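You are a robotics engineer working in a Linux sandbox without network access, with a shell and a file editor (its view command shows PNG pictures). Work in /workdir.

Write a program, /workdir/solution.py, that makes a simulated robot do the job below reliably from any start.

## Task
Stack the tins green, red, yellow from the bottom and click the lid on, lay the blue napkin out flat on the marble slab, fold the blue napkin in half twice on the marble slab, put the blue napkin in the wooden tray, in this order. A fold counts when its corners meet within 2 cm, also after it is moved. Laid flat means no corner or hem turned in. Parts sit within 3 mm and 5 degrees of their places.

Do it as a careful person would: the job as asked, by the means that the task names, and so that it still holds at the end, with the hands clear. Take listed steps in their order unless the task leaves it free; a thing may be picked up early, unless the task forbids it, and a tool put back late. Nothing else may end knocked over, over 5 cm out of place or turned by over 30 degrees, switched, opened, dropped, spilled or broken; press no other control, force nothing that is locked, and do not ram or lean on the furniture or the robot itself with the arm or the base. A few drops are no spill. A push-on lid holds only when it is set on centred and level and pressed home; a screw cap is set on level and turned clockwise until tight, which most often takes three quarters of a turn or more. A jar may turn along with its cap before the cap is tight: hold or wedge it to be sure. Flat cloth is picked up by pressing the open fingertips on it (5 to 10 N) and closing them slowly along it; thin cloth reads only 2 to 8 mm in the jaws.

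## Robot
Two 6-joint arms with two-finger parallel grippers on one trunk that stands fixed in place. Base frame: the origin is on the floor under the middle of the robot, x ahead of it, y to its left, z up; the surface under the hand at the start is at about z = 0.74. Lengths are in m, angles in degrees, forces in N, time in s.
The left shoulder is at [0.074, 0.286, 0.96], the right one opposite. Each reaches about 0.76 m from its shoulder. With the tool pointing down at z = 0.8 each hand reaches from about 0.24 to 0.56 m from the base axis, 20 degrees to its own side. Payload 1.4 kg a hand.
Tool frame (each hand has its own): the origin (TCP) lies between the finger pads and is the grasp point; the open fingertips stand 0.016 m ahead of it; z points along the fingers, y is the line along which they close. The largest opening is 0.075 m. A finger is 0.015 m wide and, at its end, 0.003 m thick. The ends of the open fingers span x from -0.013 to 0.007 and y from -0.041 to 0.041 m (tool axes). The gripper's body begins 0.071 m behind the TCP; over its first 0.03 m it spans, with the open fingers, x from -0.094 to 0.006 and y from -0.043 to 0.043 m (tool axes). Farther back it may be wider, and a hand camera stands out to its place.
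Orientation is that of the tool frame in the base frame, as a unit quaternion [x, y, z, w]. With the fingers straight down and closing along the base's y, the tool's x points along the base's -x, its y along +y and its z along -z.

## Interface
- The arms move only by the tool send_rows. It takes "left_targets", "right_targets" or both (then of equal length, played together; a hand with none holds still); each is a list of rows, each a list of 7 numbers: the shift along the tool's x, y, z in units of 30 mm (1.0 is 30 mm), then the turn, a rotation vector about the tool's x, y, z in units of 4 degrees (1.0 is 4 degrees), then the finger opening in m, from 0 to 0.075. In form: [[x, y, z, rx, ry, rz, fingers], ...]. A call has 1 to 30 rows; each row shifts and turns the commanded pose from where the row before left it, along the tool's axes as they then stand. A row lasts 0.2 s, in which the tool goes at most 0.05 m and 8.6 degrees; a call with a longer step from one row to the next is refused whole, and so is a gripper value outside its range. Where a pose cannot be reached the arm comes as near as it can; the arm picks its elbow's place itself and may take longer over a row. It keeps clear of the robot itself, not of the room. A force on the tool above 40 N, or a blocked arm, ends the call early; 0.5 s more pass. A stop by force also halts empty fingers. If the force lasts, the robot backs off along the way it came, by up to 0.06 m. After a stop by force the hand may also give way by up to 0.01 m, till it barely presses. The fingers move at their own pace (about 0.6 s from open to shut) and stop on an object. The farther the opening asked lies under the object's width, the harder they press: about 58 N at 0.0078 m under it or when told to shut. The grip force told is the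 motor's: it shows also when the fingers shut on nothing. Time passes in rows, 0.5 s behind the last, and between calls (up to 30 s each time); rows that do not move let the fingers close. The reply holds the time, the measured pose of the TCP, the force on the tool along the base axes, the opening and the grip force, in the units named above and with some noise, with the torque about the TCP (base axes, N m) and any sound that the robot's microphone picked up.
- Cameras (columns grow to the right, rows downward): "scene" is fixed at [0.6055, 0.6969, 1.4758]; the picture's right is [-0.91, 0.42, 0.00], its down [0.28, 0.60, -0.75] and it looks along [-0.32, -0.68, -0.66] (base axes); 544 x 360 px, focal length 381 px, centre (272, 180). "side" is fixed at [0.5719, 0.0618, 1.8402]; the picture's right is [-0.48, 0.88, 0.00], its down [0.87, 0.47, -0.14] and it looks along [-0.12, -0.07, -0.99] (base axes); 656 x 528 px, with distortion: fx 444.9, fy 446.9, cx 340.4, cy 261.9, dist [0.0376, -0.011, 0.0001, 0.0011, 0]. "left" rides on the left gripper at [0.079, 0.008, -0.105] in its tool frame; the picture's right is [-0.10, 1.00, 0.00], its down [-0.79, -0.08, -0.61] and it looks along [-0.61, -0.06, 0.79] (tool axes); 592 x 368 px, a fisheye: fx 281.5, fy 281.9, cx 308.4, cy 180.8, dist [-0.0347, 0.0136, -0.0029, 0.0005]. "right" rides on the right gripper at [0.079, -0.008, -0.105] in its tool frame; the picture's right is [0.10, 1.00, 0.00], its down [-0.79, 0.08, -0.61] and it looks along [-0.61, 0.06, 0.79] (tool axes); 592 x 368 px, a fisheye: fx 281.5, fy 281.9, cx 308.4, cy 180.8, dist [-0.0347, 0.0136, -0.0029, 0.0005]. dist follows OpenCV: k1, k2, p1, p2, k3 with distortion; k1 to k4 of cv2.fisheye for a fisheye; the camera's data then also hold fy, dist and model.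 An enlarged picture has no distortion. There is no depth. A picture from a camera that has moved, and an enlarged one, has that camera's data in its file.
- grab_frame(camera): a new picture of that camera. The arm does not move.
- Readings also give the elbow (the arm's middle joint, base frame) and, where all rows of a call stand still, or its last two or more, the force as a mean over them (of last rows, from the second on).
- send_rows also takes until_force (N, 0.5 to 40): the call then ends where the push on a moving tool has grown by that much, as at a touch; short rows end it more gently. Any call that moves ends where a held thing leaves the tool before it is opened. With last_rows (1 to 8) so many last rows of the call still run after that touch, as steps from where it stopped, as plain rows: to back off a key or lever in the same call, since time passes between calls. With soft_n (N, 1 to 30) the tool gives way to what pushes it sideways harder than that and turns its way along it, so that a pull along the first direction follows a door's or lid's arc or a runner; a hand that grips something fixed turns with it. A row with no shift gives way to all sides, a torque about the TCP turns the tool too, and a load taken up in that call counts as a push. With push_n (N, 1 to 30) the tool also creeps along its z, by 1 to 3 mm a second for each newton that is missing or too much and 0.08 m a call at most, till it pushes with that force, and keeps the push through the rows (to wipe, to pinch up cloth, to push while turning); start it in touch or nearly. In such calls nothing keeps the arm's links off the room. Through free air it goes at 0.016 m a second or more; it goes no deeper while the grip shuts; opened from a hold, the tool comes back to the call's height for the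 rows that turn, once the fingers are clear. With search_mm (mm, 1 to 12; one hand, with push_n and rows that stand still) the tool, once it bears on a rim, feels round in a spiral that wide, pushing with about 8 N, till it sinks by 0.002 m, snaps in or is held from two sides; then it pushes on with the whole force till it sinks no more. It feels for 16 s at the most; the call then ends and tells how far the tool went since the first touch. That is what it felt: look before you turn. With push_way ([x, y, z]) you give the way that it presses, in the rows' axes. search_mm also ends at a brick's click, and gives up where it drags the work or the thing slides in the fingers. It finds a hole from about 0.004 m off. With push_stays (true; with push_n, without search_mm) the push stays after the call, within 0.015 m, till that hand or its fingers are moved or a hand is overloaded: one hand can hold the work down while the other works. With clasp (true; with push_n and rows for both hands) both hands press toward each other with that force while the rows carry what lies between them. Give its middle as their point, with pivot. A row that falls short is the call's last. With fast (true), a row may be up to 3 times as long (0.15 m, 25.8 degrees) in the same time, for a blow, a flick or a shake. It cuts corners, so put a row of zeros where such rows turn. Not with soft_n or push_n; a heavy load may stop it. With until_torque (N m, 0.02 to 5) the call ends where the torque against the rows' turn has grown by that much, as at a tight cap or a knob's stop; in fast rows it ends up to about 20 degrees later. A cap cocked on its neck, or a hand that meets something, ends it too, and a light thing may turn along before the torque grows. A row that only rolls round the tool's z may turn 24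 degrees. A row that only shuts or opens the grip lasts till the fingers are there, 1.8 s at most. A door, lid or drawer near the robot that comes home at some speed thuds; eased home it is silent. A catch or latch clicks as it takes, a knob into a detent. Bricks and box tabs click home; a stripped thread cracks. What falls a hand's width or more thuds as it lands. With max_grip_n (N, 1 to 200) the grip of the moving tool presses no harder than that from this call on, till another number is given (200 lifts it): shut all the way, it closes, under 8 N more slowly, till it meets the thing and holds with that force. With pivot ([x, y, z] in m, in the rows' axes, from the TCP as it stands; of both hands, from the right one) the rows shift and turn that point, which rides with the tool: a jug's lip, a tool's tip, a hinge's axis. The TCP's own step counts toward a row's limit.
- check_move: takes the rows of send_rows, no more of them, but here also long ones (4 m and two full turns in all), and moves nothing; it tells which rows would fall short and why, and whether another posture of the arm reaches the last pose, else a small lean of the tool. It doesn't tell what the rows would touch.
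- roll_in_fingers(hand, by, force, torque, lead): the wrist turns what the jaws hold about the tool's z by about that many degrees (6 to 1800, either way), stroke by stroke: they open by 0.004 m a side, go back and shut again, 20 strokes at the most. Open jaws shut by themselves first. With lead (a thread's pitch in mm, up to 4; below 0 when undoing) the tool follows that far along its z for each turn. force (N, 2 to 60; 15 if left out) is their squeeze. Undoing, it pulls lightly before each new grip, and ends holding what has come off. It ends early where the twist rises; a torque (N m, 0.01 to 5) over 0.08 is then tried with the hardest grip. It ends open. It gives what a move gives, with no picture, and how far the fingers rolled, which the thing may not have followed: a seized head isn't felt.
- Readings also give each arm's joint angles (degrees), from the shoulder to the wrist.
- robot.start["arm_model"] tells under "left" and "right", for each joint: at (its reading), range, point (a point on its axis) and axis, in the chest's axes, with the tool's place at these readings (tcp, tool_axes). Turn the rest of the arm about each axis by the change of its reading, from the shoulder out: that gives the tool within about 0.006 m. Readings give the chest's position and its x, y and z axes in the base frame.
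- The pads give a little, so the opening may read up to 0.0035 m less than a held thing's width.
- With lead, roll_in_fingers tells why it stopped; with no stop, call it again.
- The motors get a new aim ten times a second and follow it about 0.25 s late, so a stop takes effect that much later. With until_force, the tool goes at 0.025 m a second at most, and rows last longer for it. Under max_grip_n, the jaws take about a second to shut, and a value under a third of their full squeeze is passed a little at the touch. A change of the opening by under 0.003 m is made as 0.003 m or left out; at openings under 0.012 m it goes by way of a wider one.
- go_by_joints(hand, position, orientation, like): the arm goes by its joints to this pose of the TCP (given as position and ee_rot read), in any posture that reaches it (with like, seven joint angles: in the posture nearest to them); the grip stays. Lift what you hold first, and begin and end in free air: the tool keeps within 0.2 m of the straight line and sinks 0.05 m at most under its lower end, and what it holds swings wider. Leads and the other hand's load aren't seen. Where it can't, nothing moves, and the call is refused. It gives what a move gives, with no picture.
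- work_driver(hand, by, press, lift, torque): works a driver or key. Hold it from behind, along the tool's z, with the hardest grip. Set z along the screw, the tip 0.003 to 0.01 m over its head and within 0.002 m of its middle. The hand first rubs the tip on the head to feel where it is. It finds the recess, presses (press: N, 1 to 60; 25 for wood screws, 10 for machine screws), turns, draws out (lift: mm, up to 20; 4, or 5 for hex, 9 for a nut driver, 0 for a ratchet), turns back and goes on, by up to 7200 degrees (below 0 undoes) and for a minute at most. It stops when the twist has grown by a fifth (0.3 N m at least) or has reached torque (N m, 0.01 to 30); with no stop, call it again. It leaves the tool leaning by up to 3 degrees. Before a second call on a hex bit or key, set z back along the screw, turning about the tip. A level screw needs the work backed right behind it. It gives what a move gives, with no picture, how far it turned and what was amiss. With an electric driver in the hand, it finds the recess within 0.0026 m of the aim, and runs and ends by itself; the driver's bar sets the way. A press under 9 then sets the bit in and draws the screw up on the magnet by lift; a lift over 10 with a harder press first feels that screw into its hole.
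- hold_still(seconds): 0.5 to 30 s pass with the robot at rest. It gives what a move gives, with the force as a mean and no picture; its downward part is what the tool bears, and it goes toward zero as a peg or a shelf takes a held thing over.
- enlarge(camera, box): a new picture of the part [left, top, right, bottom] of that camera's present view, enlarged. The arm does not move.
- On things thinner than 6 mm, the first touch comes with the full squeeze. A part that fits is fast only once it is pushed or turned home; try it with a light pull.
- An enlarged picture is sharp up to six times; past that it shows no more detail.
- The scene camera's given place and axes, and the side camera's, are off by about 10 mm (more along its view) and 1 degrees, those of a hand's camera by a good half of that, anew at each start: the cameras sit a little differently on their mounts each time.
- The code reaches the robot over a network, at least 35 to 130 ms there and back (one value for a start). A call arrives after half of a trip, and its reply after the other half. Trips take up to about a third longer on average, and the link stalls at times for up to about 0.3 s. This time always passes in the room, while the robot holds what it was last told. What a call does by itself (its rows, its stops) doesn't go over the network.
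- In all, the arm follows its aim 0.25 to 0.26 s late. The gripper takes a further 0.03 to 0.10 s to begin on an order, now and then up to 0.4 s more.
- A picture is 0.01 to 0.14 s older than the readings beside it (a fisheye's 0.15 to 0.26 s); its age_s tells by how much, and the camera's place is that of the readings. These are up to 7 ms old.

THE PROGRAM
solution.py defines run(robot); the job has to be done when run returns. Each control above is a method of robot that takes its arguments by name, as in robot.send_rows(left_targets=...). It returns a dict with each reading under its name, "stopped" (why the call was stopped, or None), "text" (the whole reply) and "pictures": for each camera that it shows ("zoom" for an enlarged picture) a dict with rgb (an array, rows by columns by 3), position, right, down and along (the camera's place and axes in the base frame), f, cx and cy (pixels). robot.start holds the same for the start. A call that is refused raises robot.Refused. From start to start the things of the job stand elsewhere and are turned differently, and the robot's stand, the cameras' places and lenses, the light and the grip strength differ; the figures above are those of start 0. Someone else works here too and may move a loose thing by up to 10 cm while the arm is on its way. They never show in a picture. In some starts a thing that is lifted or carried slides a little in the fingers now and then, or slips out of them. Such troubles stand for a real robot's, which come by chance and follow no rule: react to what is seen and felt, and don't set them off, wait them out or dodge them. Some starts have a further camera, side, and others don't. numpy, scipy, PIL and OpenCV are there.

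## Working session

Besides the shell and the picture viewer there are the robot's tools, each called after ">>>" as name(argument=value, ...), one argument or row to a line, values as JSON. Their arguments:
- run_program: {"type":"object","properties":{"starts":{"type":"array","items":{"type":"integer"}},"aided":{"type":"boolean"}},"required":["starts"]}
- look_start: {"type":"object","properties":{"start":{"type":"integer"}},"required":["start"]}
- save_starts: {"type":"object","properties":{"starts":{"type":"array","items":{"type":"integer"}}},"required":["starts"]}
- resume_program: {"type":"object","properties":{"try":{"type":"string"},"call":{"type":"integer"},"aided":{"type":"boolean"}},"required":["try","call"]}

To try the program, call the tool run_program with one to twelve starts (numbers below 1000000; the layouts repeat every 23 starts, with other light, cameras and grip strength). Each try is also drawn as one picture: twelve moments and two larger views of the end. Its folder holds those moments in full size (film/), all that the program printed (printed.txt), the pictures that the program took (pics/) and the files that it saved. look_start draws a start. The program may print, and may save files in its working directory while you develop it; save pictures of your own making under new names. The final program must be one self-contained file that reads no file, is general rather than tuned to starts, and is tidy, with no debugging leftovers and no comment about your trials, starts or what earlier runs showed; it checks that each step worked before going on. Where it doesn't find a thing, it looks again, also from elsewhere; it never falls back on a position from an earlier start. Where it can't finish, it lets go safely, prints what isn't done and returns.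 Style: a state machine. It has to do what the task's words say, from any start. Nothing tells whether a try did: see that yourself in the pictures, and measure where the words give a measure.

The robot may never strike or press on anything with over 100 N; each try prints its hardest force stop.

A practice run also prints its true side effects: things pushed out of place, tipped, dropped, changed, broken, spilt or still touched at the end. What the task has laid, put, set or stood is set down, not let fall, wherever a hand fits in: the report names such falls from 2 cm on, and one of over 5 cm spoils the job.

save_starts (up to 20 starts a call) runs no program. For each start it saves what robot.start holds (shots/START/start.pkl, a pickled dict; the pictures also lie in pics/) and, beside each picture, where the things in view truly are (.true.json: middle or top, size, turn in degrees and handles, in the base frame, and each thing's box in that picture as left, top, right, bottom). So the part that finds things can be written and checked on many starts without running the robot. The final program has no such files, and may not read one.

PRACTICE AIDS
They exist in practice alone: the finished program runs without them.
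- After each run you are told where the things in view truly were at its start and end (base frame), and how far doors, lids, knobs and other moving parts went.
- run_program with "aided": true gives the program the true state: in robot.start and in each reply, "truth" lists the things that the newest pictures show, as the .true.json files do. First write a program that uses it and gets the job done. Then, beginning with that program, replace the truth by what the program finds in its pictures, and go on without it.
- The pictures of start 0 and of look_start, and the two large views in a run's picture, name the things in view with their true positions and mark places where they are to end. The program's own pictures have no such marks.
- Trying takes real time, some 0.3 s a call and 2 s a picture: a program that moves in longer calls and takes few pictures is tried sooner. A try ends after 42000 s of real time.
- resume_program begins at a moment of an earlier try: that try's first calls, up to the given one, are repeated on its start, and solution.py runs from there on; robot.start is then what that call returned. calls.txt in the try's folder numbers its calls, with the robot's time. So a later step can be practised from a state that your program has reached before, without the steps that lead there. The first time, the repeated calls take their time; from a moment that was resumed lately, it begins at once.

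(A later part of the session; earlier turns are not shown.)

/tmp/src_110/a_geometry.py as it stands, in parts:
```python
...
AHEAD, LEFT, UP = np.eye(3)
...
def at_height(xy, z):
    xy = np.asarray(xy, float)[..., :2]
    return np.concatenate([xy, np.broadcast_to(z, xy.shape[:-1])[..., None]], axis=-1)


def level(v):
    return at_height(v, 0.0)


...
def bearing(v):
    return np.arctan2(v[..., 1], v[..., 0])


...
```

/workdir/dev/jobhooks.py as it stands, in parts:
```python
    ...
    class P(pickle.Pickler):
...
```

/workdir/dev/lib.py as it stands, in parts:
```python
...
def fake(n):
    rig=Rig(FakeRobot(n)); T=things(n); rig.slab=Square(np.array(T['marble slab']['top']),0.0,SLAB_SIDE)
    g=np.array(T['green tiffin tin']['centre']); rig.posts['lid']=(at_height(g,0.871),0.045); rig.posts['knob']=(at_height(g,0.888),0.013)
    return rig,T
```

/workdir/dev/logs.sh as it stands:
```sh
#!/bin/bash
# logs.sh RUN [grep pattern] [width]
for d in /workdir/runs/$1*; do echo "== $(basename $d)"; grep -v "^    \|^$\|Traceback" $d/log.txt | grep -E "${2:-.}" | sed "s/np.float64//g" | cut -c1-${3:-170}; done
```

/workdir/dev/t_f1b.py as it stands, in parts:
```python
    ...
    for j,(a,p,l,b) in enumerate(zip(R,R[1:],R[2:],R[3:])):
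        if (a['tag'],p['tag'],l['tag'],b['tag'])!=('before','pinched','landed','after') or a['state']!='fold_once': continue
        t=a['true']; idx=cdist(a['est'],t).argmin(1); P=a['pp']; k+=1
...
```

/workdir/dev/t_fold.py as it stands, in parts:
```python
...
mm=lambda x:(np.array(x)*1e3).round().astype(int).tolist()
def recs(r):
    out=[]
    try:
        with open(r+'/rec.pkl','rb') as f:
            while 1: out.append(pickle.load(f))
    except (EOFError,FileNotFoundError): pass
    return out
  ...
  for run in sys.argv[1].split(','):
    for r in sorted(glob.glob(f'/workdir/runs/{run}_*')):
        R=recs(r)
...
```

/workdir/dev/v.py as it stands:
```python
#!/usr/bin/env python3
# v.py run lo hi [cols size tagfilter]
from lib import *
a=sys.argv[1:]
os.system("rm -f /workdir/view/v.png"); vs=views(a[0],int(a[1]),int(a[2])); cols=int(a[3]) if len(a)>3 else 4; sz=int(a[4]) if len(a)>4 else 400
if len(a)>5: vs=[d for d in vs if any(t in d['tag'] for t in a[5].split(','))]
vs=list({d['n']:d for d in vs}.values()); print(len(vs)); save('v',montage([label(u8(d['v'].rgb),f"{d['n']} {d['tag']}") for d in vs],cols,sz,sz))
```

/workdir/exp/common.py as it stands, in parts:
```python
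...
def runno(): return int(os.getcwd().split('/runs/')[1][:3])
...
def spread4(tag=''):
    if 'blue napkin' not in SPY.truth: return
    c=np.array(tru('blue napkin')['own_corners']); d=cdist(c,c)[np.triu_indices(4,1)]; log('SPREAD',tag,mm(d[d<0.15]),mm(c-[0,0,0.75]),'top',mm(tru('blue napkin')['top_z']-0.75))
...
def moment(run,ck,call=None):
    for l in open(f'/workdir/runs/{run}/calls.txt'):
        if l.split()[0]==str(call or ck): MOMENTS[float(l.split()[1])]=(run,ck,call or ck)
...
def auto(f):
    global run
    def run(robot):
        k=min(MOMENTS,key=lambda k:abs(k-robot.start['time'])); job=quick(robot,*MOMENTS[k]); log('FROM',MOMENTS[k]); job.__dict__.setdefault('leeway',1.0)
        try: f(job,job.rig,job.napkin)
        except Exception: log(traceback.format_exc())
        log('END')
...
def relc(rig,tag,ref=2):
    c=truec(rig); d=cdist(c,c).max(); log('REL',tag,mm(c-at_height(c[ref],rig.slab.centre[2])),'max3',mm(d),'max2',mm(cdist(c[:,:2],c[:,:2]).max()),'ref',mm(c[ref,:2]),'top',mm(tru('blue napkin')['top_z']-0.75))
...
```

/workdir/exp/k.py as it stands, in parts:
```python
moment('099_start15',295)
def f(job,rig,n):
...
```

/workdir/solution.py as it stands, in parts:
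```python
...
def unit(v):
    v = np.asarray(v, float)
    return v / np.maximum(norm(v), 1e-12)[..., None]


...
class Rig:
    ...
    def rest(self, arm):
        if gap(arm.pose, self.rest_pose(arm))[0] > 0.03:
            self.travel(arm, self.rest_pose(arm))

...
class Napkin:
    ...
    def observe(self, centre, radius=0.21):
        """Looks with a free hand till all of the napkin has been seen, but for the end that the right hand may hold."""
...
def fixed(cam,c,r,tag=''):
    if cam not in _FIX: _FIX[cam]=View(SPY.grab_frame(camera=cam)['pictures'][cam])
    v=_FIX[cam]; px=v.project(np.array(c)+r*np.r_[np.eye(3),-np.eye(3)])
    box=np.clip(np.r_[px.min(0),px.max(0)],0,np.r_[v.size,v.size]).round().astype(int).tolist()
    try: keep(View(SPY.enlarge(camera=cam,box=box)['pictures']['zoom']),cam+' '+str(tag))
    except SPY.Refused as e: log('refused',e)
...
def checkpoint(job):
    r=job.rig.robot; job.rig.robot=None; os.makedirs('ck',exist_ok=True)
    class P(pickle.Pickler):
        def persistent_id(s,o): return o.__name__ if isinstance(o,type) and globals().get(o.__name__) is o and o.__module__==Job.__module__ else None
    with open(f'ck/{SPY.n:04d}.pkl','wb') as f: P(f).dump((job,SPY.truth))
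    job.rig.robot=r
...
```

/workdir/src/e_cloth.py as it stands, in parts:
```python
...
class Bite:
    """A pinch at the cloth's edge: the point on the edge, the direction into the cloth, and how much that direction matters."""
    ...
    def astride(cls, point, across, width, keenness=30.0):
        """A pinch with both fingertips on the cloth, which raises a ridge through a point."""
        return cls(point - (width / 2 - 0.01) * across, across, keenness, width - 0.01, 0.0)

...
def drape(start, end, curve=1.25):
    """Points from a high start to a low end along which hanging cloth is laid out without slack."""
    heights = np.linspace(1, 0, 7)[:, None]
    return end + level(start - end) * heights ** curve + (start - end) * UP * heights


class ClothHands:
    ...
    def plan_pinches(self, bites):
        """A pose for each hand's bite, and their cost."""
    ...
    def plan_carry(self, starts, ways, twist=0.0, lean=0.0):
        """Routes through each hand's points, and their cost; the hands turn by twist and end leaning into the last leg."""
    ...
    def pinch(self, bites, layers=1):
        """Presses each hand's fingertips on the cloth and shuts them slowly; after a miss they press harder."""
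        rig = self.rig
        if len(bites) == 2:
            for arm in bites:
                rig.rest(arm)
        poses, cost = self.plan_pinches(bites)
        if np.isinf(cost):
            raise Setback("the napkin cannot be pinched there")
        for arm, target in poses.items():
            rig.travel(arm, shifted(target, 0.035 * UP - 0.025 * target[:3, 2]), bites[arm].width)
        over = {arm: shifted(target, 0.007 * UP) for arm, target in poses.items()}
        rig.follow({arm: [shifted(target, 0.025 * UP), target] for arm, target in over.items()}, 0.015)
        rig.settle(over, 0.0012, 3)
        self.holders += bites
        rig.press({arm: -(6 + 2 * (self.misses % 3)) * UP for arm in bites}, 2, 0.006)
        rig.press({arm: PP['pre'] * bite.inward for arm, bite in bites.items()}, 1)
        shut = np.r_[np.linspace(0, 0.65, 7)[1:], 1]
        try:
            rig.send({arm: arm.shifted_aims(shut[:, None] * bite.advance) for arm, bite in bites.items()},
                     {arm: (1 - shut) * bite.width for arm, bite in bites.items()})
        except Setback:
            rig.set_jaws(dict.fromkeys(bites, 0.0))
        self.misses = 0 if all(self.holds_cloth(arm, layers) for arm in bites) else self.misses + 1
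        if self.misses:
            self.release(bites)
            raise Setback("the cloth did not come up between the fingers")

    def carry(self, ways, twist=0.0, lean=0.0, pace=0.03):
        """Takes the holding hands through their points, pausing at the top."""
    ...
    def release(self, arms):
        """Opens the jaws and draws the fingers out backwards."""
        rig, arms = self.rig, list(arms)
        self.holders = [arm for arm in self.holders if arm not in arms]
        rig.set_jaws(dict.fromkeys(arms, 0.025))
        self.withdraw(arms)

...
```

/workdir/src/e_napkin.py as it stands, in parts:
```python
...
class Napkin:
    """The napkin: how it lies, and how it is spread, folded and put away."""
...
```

```bash
cd /workdir/dev && cat > /tmp/t2.py <<'EOF'
import sys; sys.path.insert(0,'/workdir/dev')
from lib import *
import lib; lib.PP=dict(adv=0.5)
def desc(p): return f"{np.degrees(bearing(-level(p[:3, 0]))):.0f}/{np.degrees(np.arcsin(-p[2,0])):.0f}/{np.degrees(np.arcsin(p[2,1])):.0f}"
for s in (17,0,1,18,4,5,11,15,7):
    rig,T=fake(s); n=Napkin(rig); h=n.hands; c=rig.slab.centre; print(s,c[:2],'stack',(rig.posts['lid'][0]-c)[:2].round(2))
    y=c[1]-np.clip(c[1],-0.02,0.02)
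    for x in np.arange(0.62,0.39,-0.02):
        poses,cost=h.plan_pinches({a:Bite(np.array([x,y+k*0.13,c[2]]),-AHEAD,20.0) for a,k in zip(rig.arms,(1,-1))})
        if np.isfinite(cost): print(f'   x {x:.2f} cost {cost:.1f}',*map(desc,poses.values()),end='')
        if cost<1.5: break
    print()
    for x in (0.26,0.30,0.34,0.38):
        ways={a:[p[:3,3]+[-0.03,0,0.035],*(np.array([x,p[1,3],c[2]])+np.array([[0.12,0,0.1],[0.03,0,0.05],[0,0,0.018]]))] for a,p in poses.items()}
        r,cost=h.plan_carry(poses,ways,0,0.9); print(f'   land {x} {cost:.1f}',*[desc(q[-1]) for q in r.values()],end='')
    print(flush=True)
EOF
python3 /tmp/t2.py
```

```text
17 [ 0.51 -0.11] stack [-0.11  0.26]
   x 0.62 cost 6.4 -66/41/-2 -106/-23/-2   x 0.60 cost 3.4 -73/41/-2 -98/-18/-2   x 0.58 cost 1.1 -81/36/-2 -90/-12/-2
   land 0.26 3.6 -93/37/10 -81/-12/11   land 0.3 3.0 -91/26/23 -78/-11/24   land 0.34 3.2 -84/26/23 -78/-11/24   land 0.38 3.9 -73/13/36 -78/-11/24
0 [ 0.46 -0.06] stack [-0.12  0.27]
   x 0.62 cost 5.0 -73/41/-2 73/41/2   x 0.60 cost 2.4 -81/42/-2 -98/-18/-2   x 0.58 cost 1.0 -81/36/-2 -90/-12/-2
   land 0.26 3.6 -84/28/10 -81/-12/11   land 0.3 3.3 -84/26/23 -78/-11/24   land 0.34 3.8 -73/13/36 -85/-11/24   land 0.38 3.7 -104/38/-3 -78/-11/24
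1 [ 0.41 -0.01] stack [-0.11  0.25]
   x 0.62 cost 8.9 -73/41/-2 73/41/2   x 0.60 cost 6.1 98/-24/2 -98/-24/-2   x 0.58 cost 4.6 91/-18/2 -91/-18/-2   x 0.56 cost 0.2 90/-0/2 -90/0/-2
   land 0.26 5.2 54/27/15 -74/-0/11   land 0.3 4.8 58/15/15 -74/-0/24   land 0.34 3.8 70/15/15 -80/-6/24   land 0.38 3.1 74/7/2 -83/-0/11
18 [0.36 0.04] stack [-0.13  0.26]
   x 0.62 cost 7.0 -74/35/-2 66/35/2   x 0.60 cost 3.1 -81/36/-2 81/36/2   x 0.58 cost 4.9 91/-18/2 -91/-18/-2   x 0.56 cost 4.2 90/-0/2 -90/-6/-2   x 0.54 cost 4.1 -90/0/-2 90/12/2   x 0.52 cost 0.1 -90/0/-2 90/6/2
   land 0.26 3.0 -89/-7/11 99/13/-11   land 0.3 2.4 90/-1/-24 -90/-0/-2   land 0.34 2.4 90/-1/-24 -91/7/11   land 0.38 2.3 83/-1/-24 -91/7/11
4 [0.36 0.14] stack [-0.06  0.27]
   x 0.62 cost 13.7 -66/35/-2 51/41/2   x 0.60 cost 6.3 105/-11/2 66/35/2   x 0.58 cost 5.5 90/-6/2 81/42/2   x 0.56 cost 4.8 -90/0/-2 81/36/2   x 0.54 cost 4.3 -90/0/-2 89/30/2   x 0.52 cost 0.2 -90/0/-2 89/24/2
   land 0.26 2.6 -83/-0/11 93/17/-11   land 0.3 2.0 -90/-0/24 97/16/-24   land 0.34 2.2 -80/-6/24 97/16/-24   land 0.38 2.1 -80/-6/24 97/16/-24
5 [0.41 0.19] stack [-0.14  0.25]
   x 0.62 cost 18.4 -113/-23/-2 51/41/2   x 0.60 cost 10.6 -106/-17/-2 66/41/2   x 0.58 cost 6.8 90/6/2 73/41/2   x 0.56 cost 1.5 90/-0/2 81/42/2
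   land 0.26 3.0 93/16/-11 95/43/-10   land 0.3 2.9 100/16/-11 101/32/-23   land 0.34 2.5 91/7/-11 101/32/-23   land 0.38 2.5 90/0/-11 101/32/-23
11 [0.36 0.24] stack [-0.16  0.23]
   x 0.58 cost 11.0 -90/-6/-2 58/41/2   x 0.56 cost 7.1 90/-0/2 73/41/2   x 0.54 cost 5.5 90/-0/2 81/42/2   x 0.52 cost 0.9 90/-0/2 81/36/2
   land 0.26 3.1 100/16/-11 93/37/-10   land 0.3 2.2 84/7/-11 95/34/-23   land 0.34 2.2 90/0/-24 95/34/-23   land 0.38 2.1 80/-6/-24 95/34/-23
15 [0.41 0.29] stack [-0.12  0.25]
   x 0.54 cost 5.1 90/-0/2 66/41/2   x 0.52 cost 2.4 90/-0/2 73/41/2   x 0.50 cost 1.4 90/-0/2 81/42/2
   land 0.26 2.7 98/7/-11 95/43/-10   land 0.3 2.6 93/16/-11 101/32/-23   land 0.34 2.4 97/15/-24 101/27/-36   land 0.38 2.1 91/7/-11 101/27/-36
7 [0.46 0.29] stack [-0.12  0.23]
   x 0.54 cost 5.0 90/-0/2 66/41/2   x 0.52 cost 2.4 90/-0/2 73/41/2   x 0.50 cost 1.4 90/-0/2 81/42/2
   land 0.26 2.8 91/7/-11 95/43/-10   land 0.3 2.8 104/15/-24 101/32/-23   land 0.34 2.8 104/15/-24 108/27/-36   land 0.38 2.6 100/16/-11 101/27/-36
```

```bash
cd /workdir/dev && cat > t_f1c.py <<'EOF'
from t_fold import *
rows=[]
for run in sys.argv[1].split(','):
  for r in sorted(glob.glob(f'/workdir/runs/{run}_*')):
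    R=recs(r); k=0
    for j,(a,p,l,b) in enumerate(zip(R,R[1:],R[2:],R[3:])):
        if (a['tag'],p['tag'],l['tag'],b['tag'])!=('before','pinched','landed','after') or a['state']!='fold_once': continue
        t=a['true']; idx=cdist(a['est'],t).argmin(1); P=a['pp']; k+=1
        for h,i,jj,sg in (('right',0,1,-1),('left',3,2,1)):
            T,B=idx[i],idx[jj]; edge,inw=a['bites'][h]; F=np.array([inw,sg*np.cross(UP,inw),UP]).T
            q=lambda v:mm(v@F); tp,tl=p['tips'][h],l['tips'][h]
            if k<=3: rows.append(f"in{P['inset']*1e3:.0f} d{P['depth']*1e3:.0f} c{T%2} {os.path.basename(r)[9:]:>2}#{k}{h[0]} j{p['jaws'][h]*1e3:.1f} T0{q(t[T]-edge)} tip{q(tp[:3,3]-edge)[:2]} pin{q(p['true'][T]-tp[:3,3])} land{q(l['true'][T]-tl[:3,3])} end{q(b['true'][T]-at_height(tl[:3,3],edge[2]))} z{(tl[:3,2]@F*10).round().astype(int).tolist()[:2]}".replace(', ',','))
print('\n'.join(sorted(rows)))
EOF
python3 t_f1c.py 119
```

```text
in14 d22 c0  4#3r j1.8 T0[1,13,1] tip[27,6] pin[-6,10,2] land[-5,9,-2] end[41,7,2] z[4,1]
in14 d22 c0  6#1r j1.7 T0[-2,14,1] tip[34,-7] pin[-3,16,-6] land[1,14,-5] end[10,10,7] z[0,-3]
in14 d22 c0  9#1r j1.9 T0[-2,15,1] tip[33,-6] pin[2,8,-3] land[5,11,-4] end[29,15,17] z[-2,-3]
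in14 d22 c0  9#2l j2.2 T0[-2,6,8] tip[18,7] pin[1,0,-3] land[1,-2,-2] end[12,0,18] z[3,3]
in14 d22 c0 21#2r j1.9 T0[-3,13,1] tip[20,-6] pin[-2,10,1] land[-1,11,0] end[27,22,3] z[0,-2]
in14 d22 c1  4#3l j2.2 T0[0,13,7] tip[28,-6] pin[-1,16,-3] land[-2,15,-5] end[34,12,3] z[3,-2]
in14 d22 c1  6#1l j1.5 T0[-1,6,1] tip[29,-1] pin[0,-9,-1] land[0,-11,-1] end[3,-3,10] z[0,1]
in14 d22 c1  9#1l j1.9 T0[9,-2,17] tip[28,5] pin[-1,-8,16] land[-5,-8,17] end[27,2,12] z[2,3]
in14 d22 c1  9#2r j2.2 T0[9,-1,11] tip[16,-4] pin[-2,3,0] land[-2,3,0] end[20,3,3] z[0,-5]
in14 d22 c1 21#2l j1.9 T0[-1,10,3] tip[23,3] pin[0,1,6] land[-3,0,6] end[32,-2,1] z[3,1]
in14 d28 c0  1#2r j2.2 T0[2,16,4] tip[19,-2] pin[-3,15,12] land[-3,13,11] end[10,16,6] z[0,-3]
in14 d28 c0  3#2l j3.1 T0[2,11,1] tip[29,6] pin[1,7,-4] land[0,5,-3] end[20,3,13] z[3,3]
in14 d28 c0  3#3l j2.0 T0[-5,6,5] tip[27,6] pin[1,1,0] land[0,0,3] end[26,-3,10] z[3,2]
in14 d28 c0 21#3r j2.7 T0[-4,4,1] tip[31,-7] pin[-2,14,-2] land[-1,15,-4] end[26,20,12] z[2,-3]
in14 d28 c0 27#2r j2.1 T0[-2,12,1] tip[37,1] pin[-5,15,3] land[-3,12,4] end[24,13,11] z[3,-1]
in14 d28 c0 32#1r j2.4 T0[0,14,4] tip[34,-5] pin[5,18,-1] land[5,19,0] end[26,18,14] z[-1,-4]
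in14 d28 c1  1#2l j2.2 T0[1,-9,1] tip[24,4] pin[-2,0,1] land[-2,-2,1] end[17,-4,19] z[3,2]
in14 d28 c1  3#2r j3.1 T0[-3,7,18] tip[19,-1] pin[-1,-1,23] land[-2,0,20] end[23,15,2] z[0,-3]
in14 d28 c1  3#3r j1.6 T0[2,16,1] tip[16,-2] pin[-2,16,-2] land[-2,16,-5] end[23,15,12] z[0,-4]
in14 d28 c1 21#3l j2.3 T0[-3,10,1] tip[33,6] pin[2,3,-1] land[1,3,-1] end[27,9,14] z[3,2]
in14 d28 c1 27#2l j1.8 T0[0,12,1] tip[39,-3] pin[-2,10,0] land[-2,7,0] end[26,7,13] z[0,0]
in14 d28 c1 32#1l j2.4 T0[1,13,1] tip[31,8] pin[-1,5,-3] land[2,3,-3] end[16,4,14] z[2,3]
in25 d22 c0  1#3l j2.2 T0[-4,18,13] tip[18,-3] pin[-15,22,1] land[-11,24,-2] end[24,21,16] z[3,-2]
in25 d22 c0 21#1r j2.3 T0[-9,24,1] tip[22,-5] pin[-7,29,-2] land[-7,28,-4] end[24,30,10] z[0,-3]
in25 d22 c0 27#3r j2.1 T0[-1,25,1] tip[25,-4] pin[-10,24,-3] land[-4,26,-2] end[27,27,12] z[3,-3]
in25 d22 c0 32#3r j2.0 T0[-4,23,1] tip[37,-7] pin[7,20,-5] land[8,20,-10] end[35,26,13] z[-1,-4]
in25 d22 c1  1#3r j2.6 T0[1,27,1] tip[18,-4] pin[-13,24,3] land[-15,16,2] end[19,20,22] z[0,-2]
in25 d22 c1 21#1l j1.9 T0[-6,19,1] tip[27,0] pin[1,7,0] land[-1,6,2] end[30,16,18] z[3,1]
in25 d22 c1 27#3l j2.1 T0[-1,25,1] tip[27,0] pin[-2,23,-1] land[-2,22,-2] end[26,22,12] z[0,0]
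in25 d22 c1 32#3l j2.4 T0[-4,19,1] tip[30,5] pin[2,13,0] land[2,11,-2] end[29,6,12] z[3,3]
in25 d28 c0  1#1l j1.9 T0[-1,22,1] tip[34,-2] pin[-5,18,0] land[-5,15,0] end[26,16,11] z[2,1]
in25 d28 c0  3#1l j2.0 T0[-10,19,1] tip[37,2] pin[1,10,-3] land[1,9,-1] end[16,8,13] z[3,2]
in25 d28 c0  4#1r j1.8 T0[-3,24,1] tip[31,-4] pin[-4,29,-2] land[-4,28,-4] end[23,31,14] z[2,-2]
in25 d28 c0  4#2r j1.9 T0[0,23,1] tip[27,-2] pin[-2,27,-2] land[-2,28,-4] end[39,27,-5] z[2,-4]
in25 d28 c0  6#2l j2.2 T0[-8,21,3] tip[37,-3] pin[-3,11,24] land[-10,7,22] end[27,20,10] z[3,0]
in25 d28 c0  6#3l j1.7 T0[1,18,5] tip[34,-8] pin[-11,20,-2] land[-6,22,-2] end[23,26,18] z[0,-1]
in25 d28 c0 22#1r j1.7 T0[-6,22,5] tip[40,-6] pin[-8,24,5] land[-7,22,5] end[30,31,14] z[0,-3]
in25 d28 c0 27#1r j1.8 T0[-3,25,2] tip[34,-3] pin[-5,26,-1] land[-3,24,0] end[28,25,13] z[2,-3]
in25 d28 c0 32#2r j2.0 T0[2,23,1] tip[28,-6] pin[8,24,-4] land[9,24,-1] end[31,25,14] z[-1,-3]
in25 d28 c1  1#1r j2.4 T0[-3,23,1] tip[29,-4] pin[-10,24,1] land[-8,24,0] end[24,28,13] z[0,-3]
in25 d28 c1  3#1r j2.3 T0[-2,30,3] tip[30,-1] pin[-17,24,2] land[-20,19,-2] end[35,35,7] z[0,-4]
in25 d28 c1  4#1l j3.3 T0[-3,23,5] tip[31,6] pin[0,16,-1] land[0,15,-1] end[43,16,0] z[0,2]
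in25 d28 c1  4#2l j2.0 T0[-6,21,1] tip[34,5] pin[1,16,-2] land[1,17,-4] end[31,15,13] z[0,1]
in25 d28 c1  6#2r j2.0 T0[6,14,1] tip[39,-8] pin[-5,15,-3] land[-2,12,-1] end[59,2,9] z[2,-3]
in25 d28 c1  6#3r j3.1 T0[4,20,9] tip[32,-6] pin[-8,24,8] land[-3,21,7] end[46,17,15] z[0,-2]
in25 d28 c1 22#1l j1.7 T0[6,14,9] tip[40,-1] pin[-3,7,10] land[-4,5,9] end[27,9,8] z[3,1]
in25 d28 c1 27#1l j2.4 T0[-5,20,1] tip[34,5] pin[1,16,-2] land[1,14,-2] end[23,16,14] z[0,1]
in25 d28 c1 32#2l j4.0 T0[2,23,1] tip[33,7] pin[2,4,-2] land[2,2,-1] end[2,6,10] z[2,3]
```

```bash
cd /workdir && ls runs/100_start15; for r in runs/0{55..99}_start15 runs/1{00..10}_start15; do [ -f $r/log.txt ] && echo "${r:5:3} $(grep -E "FROM" $r/log.txt | cut -d'(' -f2 | tr -d "' " | sed 's/_start15//') $(grep -E "SPREAD" $r/log.txt | sed -E 's/.*SPREAD ([a-z_0-9 ]*) (\[[^]]*\]).*/\1\2/' | tr -d ' ' | tr '\n' ' ' | cut -c1-150)"; done; ls exp
```

```text
calls.txt
film
film.png
log.txt
pics
printed.txt
solution.py
v
055 054,286,286) [321429s124r]SPREAD4[24.0,287.0,292.0,305.0,310.0,12.0] 
056 054,286,286) 
057 054,286,286) [325428s150r]SPREAD4[7.0,307.0,304.0,311.0,309.0,24.0] [357469s270r]SPREAD4[15.0,31.0,22.0,41.0,35.0,13.0] 
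058 054,286,286) [334444s198r]SPREAD4[38.0,300.0,296.0,307.0,308.0,45.0] [349465s259r]SPREAD4[30.0,299.0,294.0,309.0,308.0,43.0] 
059 054,286,286) [325433s166r]SPREAD4[16.0,299.0,302.0,310.0,313.0,18.0] [340450s213r]SPREAD4[11.0,304.0,309.0,313.0,318.0,13.0] 
060 054,286,286) 
061 054,286,286) 
062 054,286,286) 
063 054,286,286) 
064 054,286,286) 
065 054,286,286) fold_once[12,63] turn_strip[12,66] fold_twice[7,67] fold_twice[30,42,42,57,25,50] turn_packet[31,42,44,57,25,51] put_away[36,45,46,57,23,51] 
066 054,286,286) 
067 054,286,286) 
068 054,286,286) 
069 054,286,286) 
070 054,286,286) 
071 054,286,286) 
072 054,286,286) 
073 054,286,286) 
074 054,286,286) 
075 054,286,286) 
076 054,286,286) released[18,3] fold_once[18,3] turn_strip[18,5] released[38,35,37,39,39,3] fold_twice[38,35,37,39,39,3] turn_packet[36,35,39,38,38,4] put_away[40,36,4
077 076,343,343) pressed[10,4] [354492s24r]SPREADafter0.5[12,4][[252,300,11],[245,298,1],[556,302,1],[552,302,3]]top16 pressed[10,4] after4[13,4] pressed[10,4] after10
078 077,343,354) released[33,23,22,32,31,1] 
079 077,343,354) released[59,25,25,37,38,1] 
080 077,343,354) released[20,20,19,25,24,2] 
081 077,343,354) released[20,10,10,22,22,0] 
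082 077,343,354) 
083 077,343,354) 
084 077,343,354) 
085 077,343,354) 
086 054,286,286) released[17,12] smoothed[15,12] smoothed[15,12] fold_once[15,12] released[27,6,10,25,26,6] smoothed[26,8,13,23,26,6] fold_twice[26,8,13,23,26,6] put_a
087 086,353,353) 
088 054,286,286) released[17,9] fold_once[17,9] released[38,10,8,45,44,10] smoothed[32,10,6,38,38,10] fold_twice[32,10,6,38,38,10] put_away[40,9,8,43,47,12] 
089 088,316,316) pinched[17,9] released[18,25,16,33,25,9] smoothed[18,25,16,33,25,9] smoothed[18,25,16,32,23,10] 
090 088,316,316) 0[15,9] 2[15,9] 4[14,9] 6[14,97,96,98,96,9] 8[15,53,49,55,50,11] 
091 088,316,316) pinched[18,9] released[28,13,9,40,37,12] smoothed[16,13,10,29,23,12] smoothed[20,13,9,32,27,12] 
092 088,316,349) [363499s20r]SPREAD('pressed',-0.004,0.002,6,[528,155,6])[13,13,10,26,19,12][[546,145,4],[533,143,5],[559,144,1],[550,136,2]]top29 after[18,12,10,30,25
093 088,316,316) pinched[21,9] released[132,6,6,134,133,11] slid[130,8,6,129,129,13] [350486s133r]SPREAD('pressed',[-2,-1,-7])[130,8,6,129,129,13][[559,-5,-7],[472,92,
094 088,316,316) pinched[16,9] released[34,7,11,41,39,12] slid[34,8,11,41,39,13] [350486s176r]SPREAD('pressed',[2,-1,-6])[28,6,10,33,30,14][[553,69,-7],[534,80,10],[55
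095 088,316,349) slid[21,14,10,33,30,12] [367510s79r]SPREAD('pressed',[2,-3,-5],'yaw0z[0.57-0.01-0.82]')[15,13,9,29,17,16][[468,95,-7],[454,89,-6],[481,98,-9],[470,86,
096 088,316,349) 
097 088,316,349) 
098 088,316,349) 
099 054,286,286) released[16,5] fold_once[16,5] released[27,11,10,31,31,7] smoothed[19,8,8,16,15,7] fold_twice[19,8,8,16,15,7] put_away[19,6,6,17,17,6] 
100 099,322,340) 
101 099,322,322) released[18,3,10,19,20,7] smoothed[15,7,14,14,16,8] 
102 099,322,322) released[15,3,10,15,15,9] smoothed[14,5,9,12,12,8] 
103 099,322,322) released[18,6,13,17,20,10] smoothed[14,7,12,13,15,8] 
104 099,322,362) smoothed[27,4,6,26,21,8] 
105 099,364,364) 
106 099,364,360) 
107 099,364,360) 
108 099,364,360) 
109 099,364,381) 
110 099,364,381) 
c1.py
c2.py
c3.py
c4.py
cal3.py
cal4.py
calib.py
common.py
common2.py
common3.py
common4.py
d1.py
d2.py
d3.py
d4.py
d5.py
d6.py
d7.py
d8.py
e1.py
f1.py
f2.py
f3.py
f4.py
f5.py
film.py
full.py
g.py
g1.py
g2.py
g3.py
g4.py
geom0.py
h.py
i.py
ident.py
j.py
k.py
lib0.py
loop1.py
p.py
probe.py
s1.py
s2.py
t1.py
view0.py
w1.py
```

```bash
cd /workdir && for r in 056 058 059 060 061 062 063 064 066 067 068 069 070 071 072 073 074 075; do echo "== $r"; grep -vE "FROM|END$|^[0-9:]*$|seen|STATE|swatch|REPLY" runs/${r}_start15/log.txt | tail -2 | cut -c1-190; done; grep -l "hang" runs/0[4-7]*/solution.py | head -3; tail -22 runs/058_start15/solution.py | cut -c1-240
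```

```text
== 056
    raise Setback(f"the arm was stopped: {reply['stopped'] or 'out of reach'}")
<run_path>.Setback: the arm was stopped: stopped in row 6 (left hand): the held thing left the tool; the commanded pose is now the measured one
== 058
[349 465s 259r] CORNERS A wiped [[499, 437, 5], [524, 453, 1], [575, 148, 1], [543, 147, 29]] top 0.779
[349 465s 259r] SPREAD4 [30.0, 299.0, 294.0, 309.0, 308.0, 43.0]
== 059
[340 450s 213r] CORNERS A wiped [[531, 440, 5], [526, 449, 1], [550, 137, 1], [542, 131, 9]] top 0.766
[340 450s 213r] SPREAD4 [11.0, 304.0, 309.0, 313.0, 318.0, 13.0]
== 060
    raise Setback(f"the arm was stopped: {reply['stopped'] or 'out of reach'}")
<run_path>.Setback: the arm was stopped: stopped in row 6 (left hand): the held thing left the tool; the commanded pose is now the measured one
== 061
    raise Setback(f"the {arm.name} arm cannot follow its way")
<run_path>.Setback: the right arm cannot follow its way
== 062
    raise Setback(f"the {arm.name} arm cannot follow its way")
<run_path>.Setback: the right arm cannot follow its way
== 063
    raise Setback(f"the {arm.name} arm cannot follow its way")
<run_path>.Setback: the right arm cannot follow its way
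== 064
    raise Setback(f"the {arm.name} arm cannot follow its way")
<run_path>.Setback: the right arm cannot follow its way
== 066
Refused: row 2 steps farther than a row can; nothing moved
== 067
Refused: row 1 steps farther than a row can; nothing moved
== 068
    raise Setback("the cloth did not come up between the fingers")
<run_path>.Setback: the cloth did not come up between the fingers
== 069
    raise Setback("the cloth did not come up between the fingers")
<run_path>.Setback: the cloth did not come up between the fingers
== 070
Refused: row 1 steps farther than a row can; nothing moved
== 071
    raise Setback(f"the arm was stopped: {reply['stopped'] or 'out of reach'}")
<run_path>.Setback: the arm was stopped: out of reach
== 072
[296 407s 45r] opened [[6, 1, 7], [-11, 4, 16]] low moved [[1, 1, 0], [-3, -1, 0]] top [[-6, -2, 13], [-13, -7, 13]]
[301 410s 49r] RESULT [[-6, -2, 13], [-13, -7, 13]] [14, 20] top 15
== 073
[296 407s 53r] opened [[4, 0, 6], [-10, 0, 15]] low moved [[-2, 6, 0], [-3, 0, 0]] top [[18, -15, 10], [-9, -6, 10]]
[301 410s 57r] RESULT [[18, -15, 10], [-9, -6, 10]] [25, 15] top 25
== 074
[296 404s 42r] opened [[3, 2, 7], [-7, 2, 8]] low moved [[0, 1, 0], [0, -2, 0]] top [[-2, -5, 9], [-6, -4, 0]]
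[301 408s 47r] RESULT [[-2, -5, 9], [-6, -4, 0]] [10, 7] top 16
== 075
[296 406s 45r] opened [[3, 5, 5], [-10, 1, 16]] low moved [[2, 3, 0], [-1, -2, 0]] top [[5, -3, 2], [-17, -3, 15]]
[301 410s 49r] RESULT [[5, -3, 2], [-17, -4, 14]] [6, 22] top 29
runs/040_start7/solution.py
runs/041_start7/solution.py
runs/042_start7/solution.py
    n.observe(R+0.08*(back-on),0.14); checkpoint(job)
def wipe(rig,goals,on,tag,back=0.045,z=0.006,force=6):
    R={a:a.pose[:3,:3] for a in goals}
    P=lambda u,z:{a:pose(R[a],at_height(goals[a]+u*on,0.75+z)) for a in goals}
    rig.set_jaws(dict.fromkeys(goals,0.0))
    rig.follow({a:[P(-back,0.04)[a],P(-back,z+0.002)[a]] for a in goals},0.015); rig.settle(P(-back,z),0.0012,3)
    rig.follow({a:[p] for a,p in P(-0.008,z).items()},0.005); rig.settle(P(-0.008,z),0.0012,2)
    rig.press({a:-force*UP for a in goals},3); log('WIPED',tag,mm(truec(rig)-[0,0,0.75]),[mm(a.tip-goals[a]) for a in goals])
    rig.follow({a:[P(-0.008,z+0.002)[a],P(-0.02,0.05)[a]] for a in goals},0.015)
    rig.set_jaws(dict.fromkeys(goals,0.06))
    for a in goals: rig.snapshot(a,ring(goals[a],0.08))
    closeups(rig,[],tag+' wiped')
def case():
    p='/tmp/case'; k=int(open(p).read()); open(p,'w').write(str(k+1)); log('CASE',k,CASES[k]); return CASES[k]
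CASES=[((200,8),0.028,0.028),((200,200),0.058,0.028),((200,200),0.04,0.018)]
def f(job,rig,n):
    global GRIPS
    k=int(os.getcwd().split('/runs/')[1][:3])-58; GRIPS,ins,d=CASES[k]; log('CASE',CASES[k])
    n.observe=lambda *a:None; globals()['checkpoint']=lambda j:None
    o=fold_a(job,rig,n,d,ins,0.31)
    wipe(rig,{a:a.tip+d*AHEAD for a in rig.arms},AHEAD,'A')
auto(f)
```

```bash
cd /workdir && for r in runs/0{36..99}_* runs/1{00..10}_*; do [ -f $r/solution.py ] && sed -n '/DEV HOOKS/,$p' $r/solution.py | grep -qiE "astride|middle_|lift_mid|def mid" && echo -n "${r:5} "; done; echo; for r in 082 083 084 085; do grep -vE "END$|^[0-9:]*$|seen|STATE|swatch|REPLY" runs/${r}_start15/log.txt | cut -c1-190 | head -8; done; tail -18 runs/085_start15/solution.py | cut -c1-260
```

```text
043_start7 055_start15 093_start15 094_start15 095_start15 103_start15 104_start15 105_start15 109_start15 110_start15 
[354 492s 0r] FROM ('077_start15', 343, 354)
[354 492s 0r] CASE {'ins': 0.055}
[356 492s 1r] est costs 0.034269459726004724 0.3755463839237746
[362 502s 26r]   drawn [('left', 4.2, [14, 3, 2], 'yaw -90 z [ 0.01  0.01 -1.  ]')]
[362 502s 26r] REL pinched [[-294, -6, 27], [-303, -16, 1], [0, 0, 1], [-3, -1, 2]] max3 303 max2 303 ref [553, 305] top 27
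[364 505s 39r] landed [-1, -1, 4] yaw -90 z [ 0.04  0.   -1.  ] [[-5, 47, 24], [-28, 33, -1], [26, 58, -22], [27, 57, -22]]
[365 507s 47r] REL opened [[9, -6, 3], [3, -11, 19], [0, 0, 1], [1, -1, 1]] max3 21 max2 11 ref [553, 305] top 34
[366 509s 49r] REL released [[9, -6, 3], [3, -11, 19], [0, 0, 1], [1, -1, 1]] max3 21 max2 11 ref [553, 305] top 34
[354 492s 0r] FROM ('077_start15', 343, 354)
[354 492s 0r] CASE {'lean': 25}
[356 492s 1r] est costs 3.370732007569576 0.6854094533254615
[364 503s 26r]   drawn [('left', 3.5, [19, -4, 6], 'yaw -75 z [ 0.19 -0.65 -0.74]')]
[364 503s 26r] REL pinched [[-302, -9, 17], [-312, -18, 1], [0, 0, 1], [-3, 0, 2]] max3 313 max2 313 ref [554, 305] top 23
[366 507s 43r] landed [1, -1, 1] yaw -64 z [ 0.11 -0.59 -0.8 ] [[-28, 68, 23], [-48, 46, -12], [25, 80, -19], [25, 79, -18]]
[367 508s 52r] REL opened [[4, 1, 1], [0, -2, 19], [0, 0, 1], [2, -1, 1]] max3 19 max2 5 ref [556, 307] top 32
[368 510s 55r] REL released [[4, 1, 1], [0, -2, 19], [0, 0, 1], [2, -1, 1]] max3 19 max2 5 ref [556, 307] top 32
[354 492s 0r] FROM ('077_start15', 343, 354)
[354 492s 0r] CASE {'back': True, 'lean': 50}
[356 492s 1r] est costs 6.041466046268465 1.1587786509054858
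[363 503s 24r]   drawn [('left', 1.8, [-13, 0, 3], 'yaw -90 z [ 0. -0. -1.]')]
[363 503s 24r] REL pinched [[8, 1, 11], [0, 0, 1], [312, 2, 1], [312, -5, 1]] max3 312 max2 312 ref [251, 301] top 18
[365 506s 39r] landed [0, -1, 3] yaw -89 z [ 0.38  0.13 -0.92] [[-26, 75, -11], [-33, 74, -21], [136, 102, -21], [52, 1, 4]]
[366 508s 46r] REL opened [[8, 1, 11], [0, 0, 1], [169, 28, 1], [96, -70, 22]] max3 171 max2 171 ref [250, 301] top 37
[367 510s 51r] REL released [[8, 1, 11], [0, 0, 1], [169, 28, 1], [93, -77, 17]] max3 171 max2 171 ref [250, 301] top 38
[354 492s 0r] FROM ('077_start15', 343, 354)
[354 492s 0r] CASE {'back': True, 'lean': 25, 'ins': 0.055}
[356 492s 1r] est costs 0.14924375534397052 0.7429936948797081
[363 503s 33r]   drawn [('left', 2.1, [-15, 10, 3], 'yaw -90 z [ 0.    0.21 -0.98]')]
[363 503s 33r] REL pinched [[7, 1, 11], [0, 0, 1], [304, -7, 11], [299, -12, 29]] max3 304 max2 304 ref [254, 300] top 30
[365 506s 50r] landed [-1, -2, 2] yaw -89 z [ 0.17  0.21 -0.96] [[-23, 55, -9], [-30, 54, -20], [-8, 35, -1], [-22, 18, 3]]
[366 508s 57r] REL opened [[7, 1, 11], [0, 0, 1], [26, -11, 11], [6, -20, 16]] max3 30 max2 28 ref [253, 300] top 31
[367 510s 65r] REL released [[7, 1, 11], [0, 0, 1], [17, -10, 16], [10, -17, 17]] max3 25 max2 20 ref [253, 300] top 32
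    rig.follow({a:[shifted(a.pose,0.003*UP),s(0,0.045)]},0.015); rig.set_jaws({a:0.06}); rig.snapshot(a,ring(corner,0.07)); relc(rig,'smoothed')
def fold3(job,rig,n,ins=0.075,lean=0,back=False,depth=0.028,short=0.0,zl=0.006,wide=0.048):
    h=n.hands; a=rig.left; corners=n.cloth.corners; near,far=corners[[3,0]],corners[[2,1]]; ref=1 if back else 2
    if back: near,far=far,near
    on=unit(far.mean(0)-near.mean(0)); side=np.cross(on,UP); side*=np.sign(side@(near[1]-near[0])); lean=np.radians(lean)
    b=Bite(near[0]+ins*unit(near[1]-near[0]),on,20.0,depth)
    way=far[0]-(0.004+short+depth-0.028)*on+ins*unit(far[1]-far[0])+FOLD_ARCH@[on,UP]; way[-2:,2]+=zl
    b.later=h.stiff_carry(a,way[[-1]],turn(lean*np.cross(UP,on)))
    poses,c1=h.plan_pinches({a:b}); routes,c2=h.plan_carry(poses,{a:[b.middle+0.025*on+0.035*UP,*way]},0,lean); log('est costs',c1,c2)
    h.pinch({a:b}); relc(rig,'pinched',ref)
    rig.follow(routes,0.045); fixed('scene',far.mean(0)-0.04*on,0.09); L=routes[a][-1]
    c=truec(rig); log('landed',mm(a.tip-L[:3,3]),desc(a.pose),mm((c-a.tip)))
    op=np.array([0,0,1,2,3])*wide/3; y=L[:3,1]*np.sign(L[:3,1]@on); k=1 if lean<0.6 else -0.5
    rig.send({a:a.solve(shifted(L,op[:,None]/2*(k*level(y)-(1 if lean<0.6 else 0.5)*y*UP)))[0]+a.aim-a.angles},{a:op}); h.holders=[]; relc(rig,'opened',ref); h.withdraw([a]); relc(rig,'released',ref)
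    rig.snapshot(a,ring(far.mean(0)-0.04*on,0.11))
    smooth(rig,a,at_height(truec(rig)[ref],far[0,2]),on,side); rig.rest(a); fixed('scene',far.mean(0)-0.06*on,0.08)
CASES={82:dict(ins=0.055),83:dict(lean=25),84:dict(back=True,lean=50),85:dict(back=True,lean=25,ins=0.055)}
auto(lambda j,r,n:(log('CASE',CASES[runno()]),fixed('scene',r.slab.centre,0.1),fold3(j,r,n,**CASES[runno()])))
```

```bash
cd /workdir && cat > exp/k.py <<'EOF'
moment('099_start15',295)
def f(job,rig,n):
    r=runno(); h=n.hands; c=n.cloth.corners; mid=c.mean(0); R,L=(c[0]+c[1])/2,(c[2]+c[3])/2; al=unit(L-R); ac=np.cross(al,UP)
    sides={rig.left:0.09*al,rig.right:-0.09*al}
    h.pinch({a:Bite.astride(mid+s,ac,0.042) for a,s in sides.items()}); relc(rig,'pinched'); fixed('scene',mid,0.17,'pinched')
    h.carry({a:[a.tip+0.05*UP,mid+s+[0.06,0,0.15],mid+s+[0.15,0,0.16]] for a,s in sides.items()}); spread4('hang'); fixed('scene',mid+[0.15,0,0.08],0.15,'hang')
    way=drape(mid+[0.15,0,0.14],mid+[-0.1,0,0.02],1.1)
    h.carry({a:way+s for a,s in sides.items()},0,0.9); spread4('laid'); fixed('scene',mid,0.15,'laid')
    h.release(sides); spread4('released'); n.observe(mid,0.2); fixed('scene',mid,0.15,'released')
    job.folds=1; checkpoint(job)
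    c=n.cloth.corners; mid=c.mean(0); al=unit(c[2]+c[3]-c[0]-c[1]); a=rig.left; rig.rest(rig.right)
    h.pinch({a:Bite.astride(mid,al,0.045)}); relc(rig,'pinched'); fixed('scene',mid,0.15,'pinched')
    h.carry({a:[a.tip+0.05*UP,mid+[0,-0.06,0.15],mid+[0,-0.15,0.16]]}); spread4('hang'); fixed('scene',mid+[0,-0.15,0.08],0.12,'hang')
    h.carry({a:drape(mid+[0,-0.15,0.14],mid+[0,0.1,0.02],1.1)},0,0.9); spread4('laid'); fixed('scene',mid,0.15,'laid')
    h.release([a]); spread4('released'); n.observe(mid,0.2); fixed('scene',mid,0.12,'released')
auto(f)
EOF
dev/x.sh exp/common.py exp/k.py; sed -i "s/^        rig.press({arm: PP\['pre'\] \* bite.inward/        rig.press({arm: (bite.dip!=0)*PP['pre'] * bite.inward/" solution.py src/e_cloth.py; python3 -c "import solution"
```

```text
(no output)
```

>>> resume_program(
  try="099_start15",
  call=295,
  aided=true,
)

```text
start 15: the program ran to its end; ended at 475 s after 45 calls; force stops 0; side effects: none; picture: runs/120_start15/film.png
truly, at the start (base frame, m): green tiffin tin middle [0.295, 0.54, 0.763], turned -90.0 degrees; red tiffin tin middle [0.307, 0.056, 0.763], turned -113.0 degrees; yellow tiffin tin middle [0.277, 0.66, 0.763], turned 119.0 degrees; tiffin lid middle [0.272, -0.083, 0.754], turned 131.0 degrees; blue napkin middle [0.556, 0.024, 0.76], its own corners [[0.559, 0.053, 0.741], [0.631, -0.002, 0.742], [0.59, 0.061, 0.778], [0.464, 0.024, 0.741]], 21% lying open; marble slab top [0.41, 0.29, 0.75], turned -90.0 degrees; lunch tray top [0.468, 0.6, 0.745], turned -89.0 degrees; wooden tray middle [0.468, 0.6, 0.751], turned -89.0 degrees
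truly, at the end (base frame, m): green tiffin tin middle [0.295, 0.54, 0.763], turned -90.0 degrees; red tiffin tin middle [0.295, 0.541, 0.803], turned -43.0 degrees; yellow tiffin tin middle [0.295, 0.542, 0.843], turned 121.0 degrees; tiffin lid middle [0.295, 0.542, 0.874], turned -148.0 degrees; blue napkin middle [0.368, 0.291, 0.758], its own corners [[0.302, 0.33, 0.751], [0.45, 0.255, 0.758], [0.462, 0.252, 0.759], [0.384, 0.156, 0.753]], 32% lying open; marble slab top [0.41, 0.29, 0.75], turned -90.0 degrees; lunch tray top [0.468, 0.6, 0.745], turned -89.0 degrees
```

```bash
cd /workdir && dev/logs.sh 120 . 200; cd dev; ./v.py 120 0 9999 4 470 scene
```

```text
== 120_start15
04:32:43
[295 396s 0r] FROM ('099_start15', 295, 295)
[305 416s 28r]   drawn [('left', 1.8, [0, -4, 3], 'yaw 93 z [ 0.  -0.1 -1. ]'), ('right', 1.8, [2, 5, 4], 'yaw 93 z [-0.02  0.58 -0.81]')]
[305 416s 28r] REL pinched [[-283, 302, 1], [-22, 304, 1], [0, 0, 1], [-287, -10, 1]] max3 414 max2 414 ref [558, 152] top 29
[308 421s 49r] SPREAD hang [29, 42] [[533, 420, 20], [560, 413, 11], [583, 155, 11], [548, 177, 4]] top 173
[311 427s 77r] SPREAD laid [45, 23] [[415, 403, 1], [437, 442, 1], [447, 148, 1], [444, 171, 2]] top 40
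[312 427s 77r]   release at [1.8, 1.8]
[314 431s 87r] SPREAD released [44, 23] [[415, 403, 1], [436, 442, 1], [452, 149, 1], [447, 171, 2]] top 26
[321 446s 98r]   seen f 2 share 0.5 hem [0.311] open 0.47
[328 457s 126r]   drawn [('left', 1.8, [-1, 0, 2], 'yaw 3 z [ 0.  0. -1.]')]
[328 457s 126r] REL pinched [[-38, 247, 1], [-17, 273, 1], [0, 0, 1], [-5, 16, 1]] max3 274 max2 274 ref [454, 158] top 23
[330 461s 140r] SPREAD hang [60, 38, 30] [[307, 278, 1], [440, 178, 26], [430, 120, 14], [435, 148, 3]] top 173
[333 465s 156r] SPREAD laid [12, 119, 125] [[302, 330, 1], [450, 255, 8], [462, 254, 10], [384, 156, 3]] top 48
[334 465s 156r]   release at [1.8]
[336 469s 162r] SPREAD released [12, 119, 124] [[302, 330, 1], [450, 255, 8], [462, 252, 9], [384, 156, 3]] top 48
[339 474s 166r]   seen f 1 share 0.34 hem [0.] open 0.32
[340 474s 166r] END
8
```

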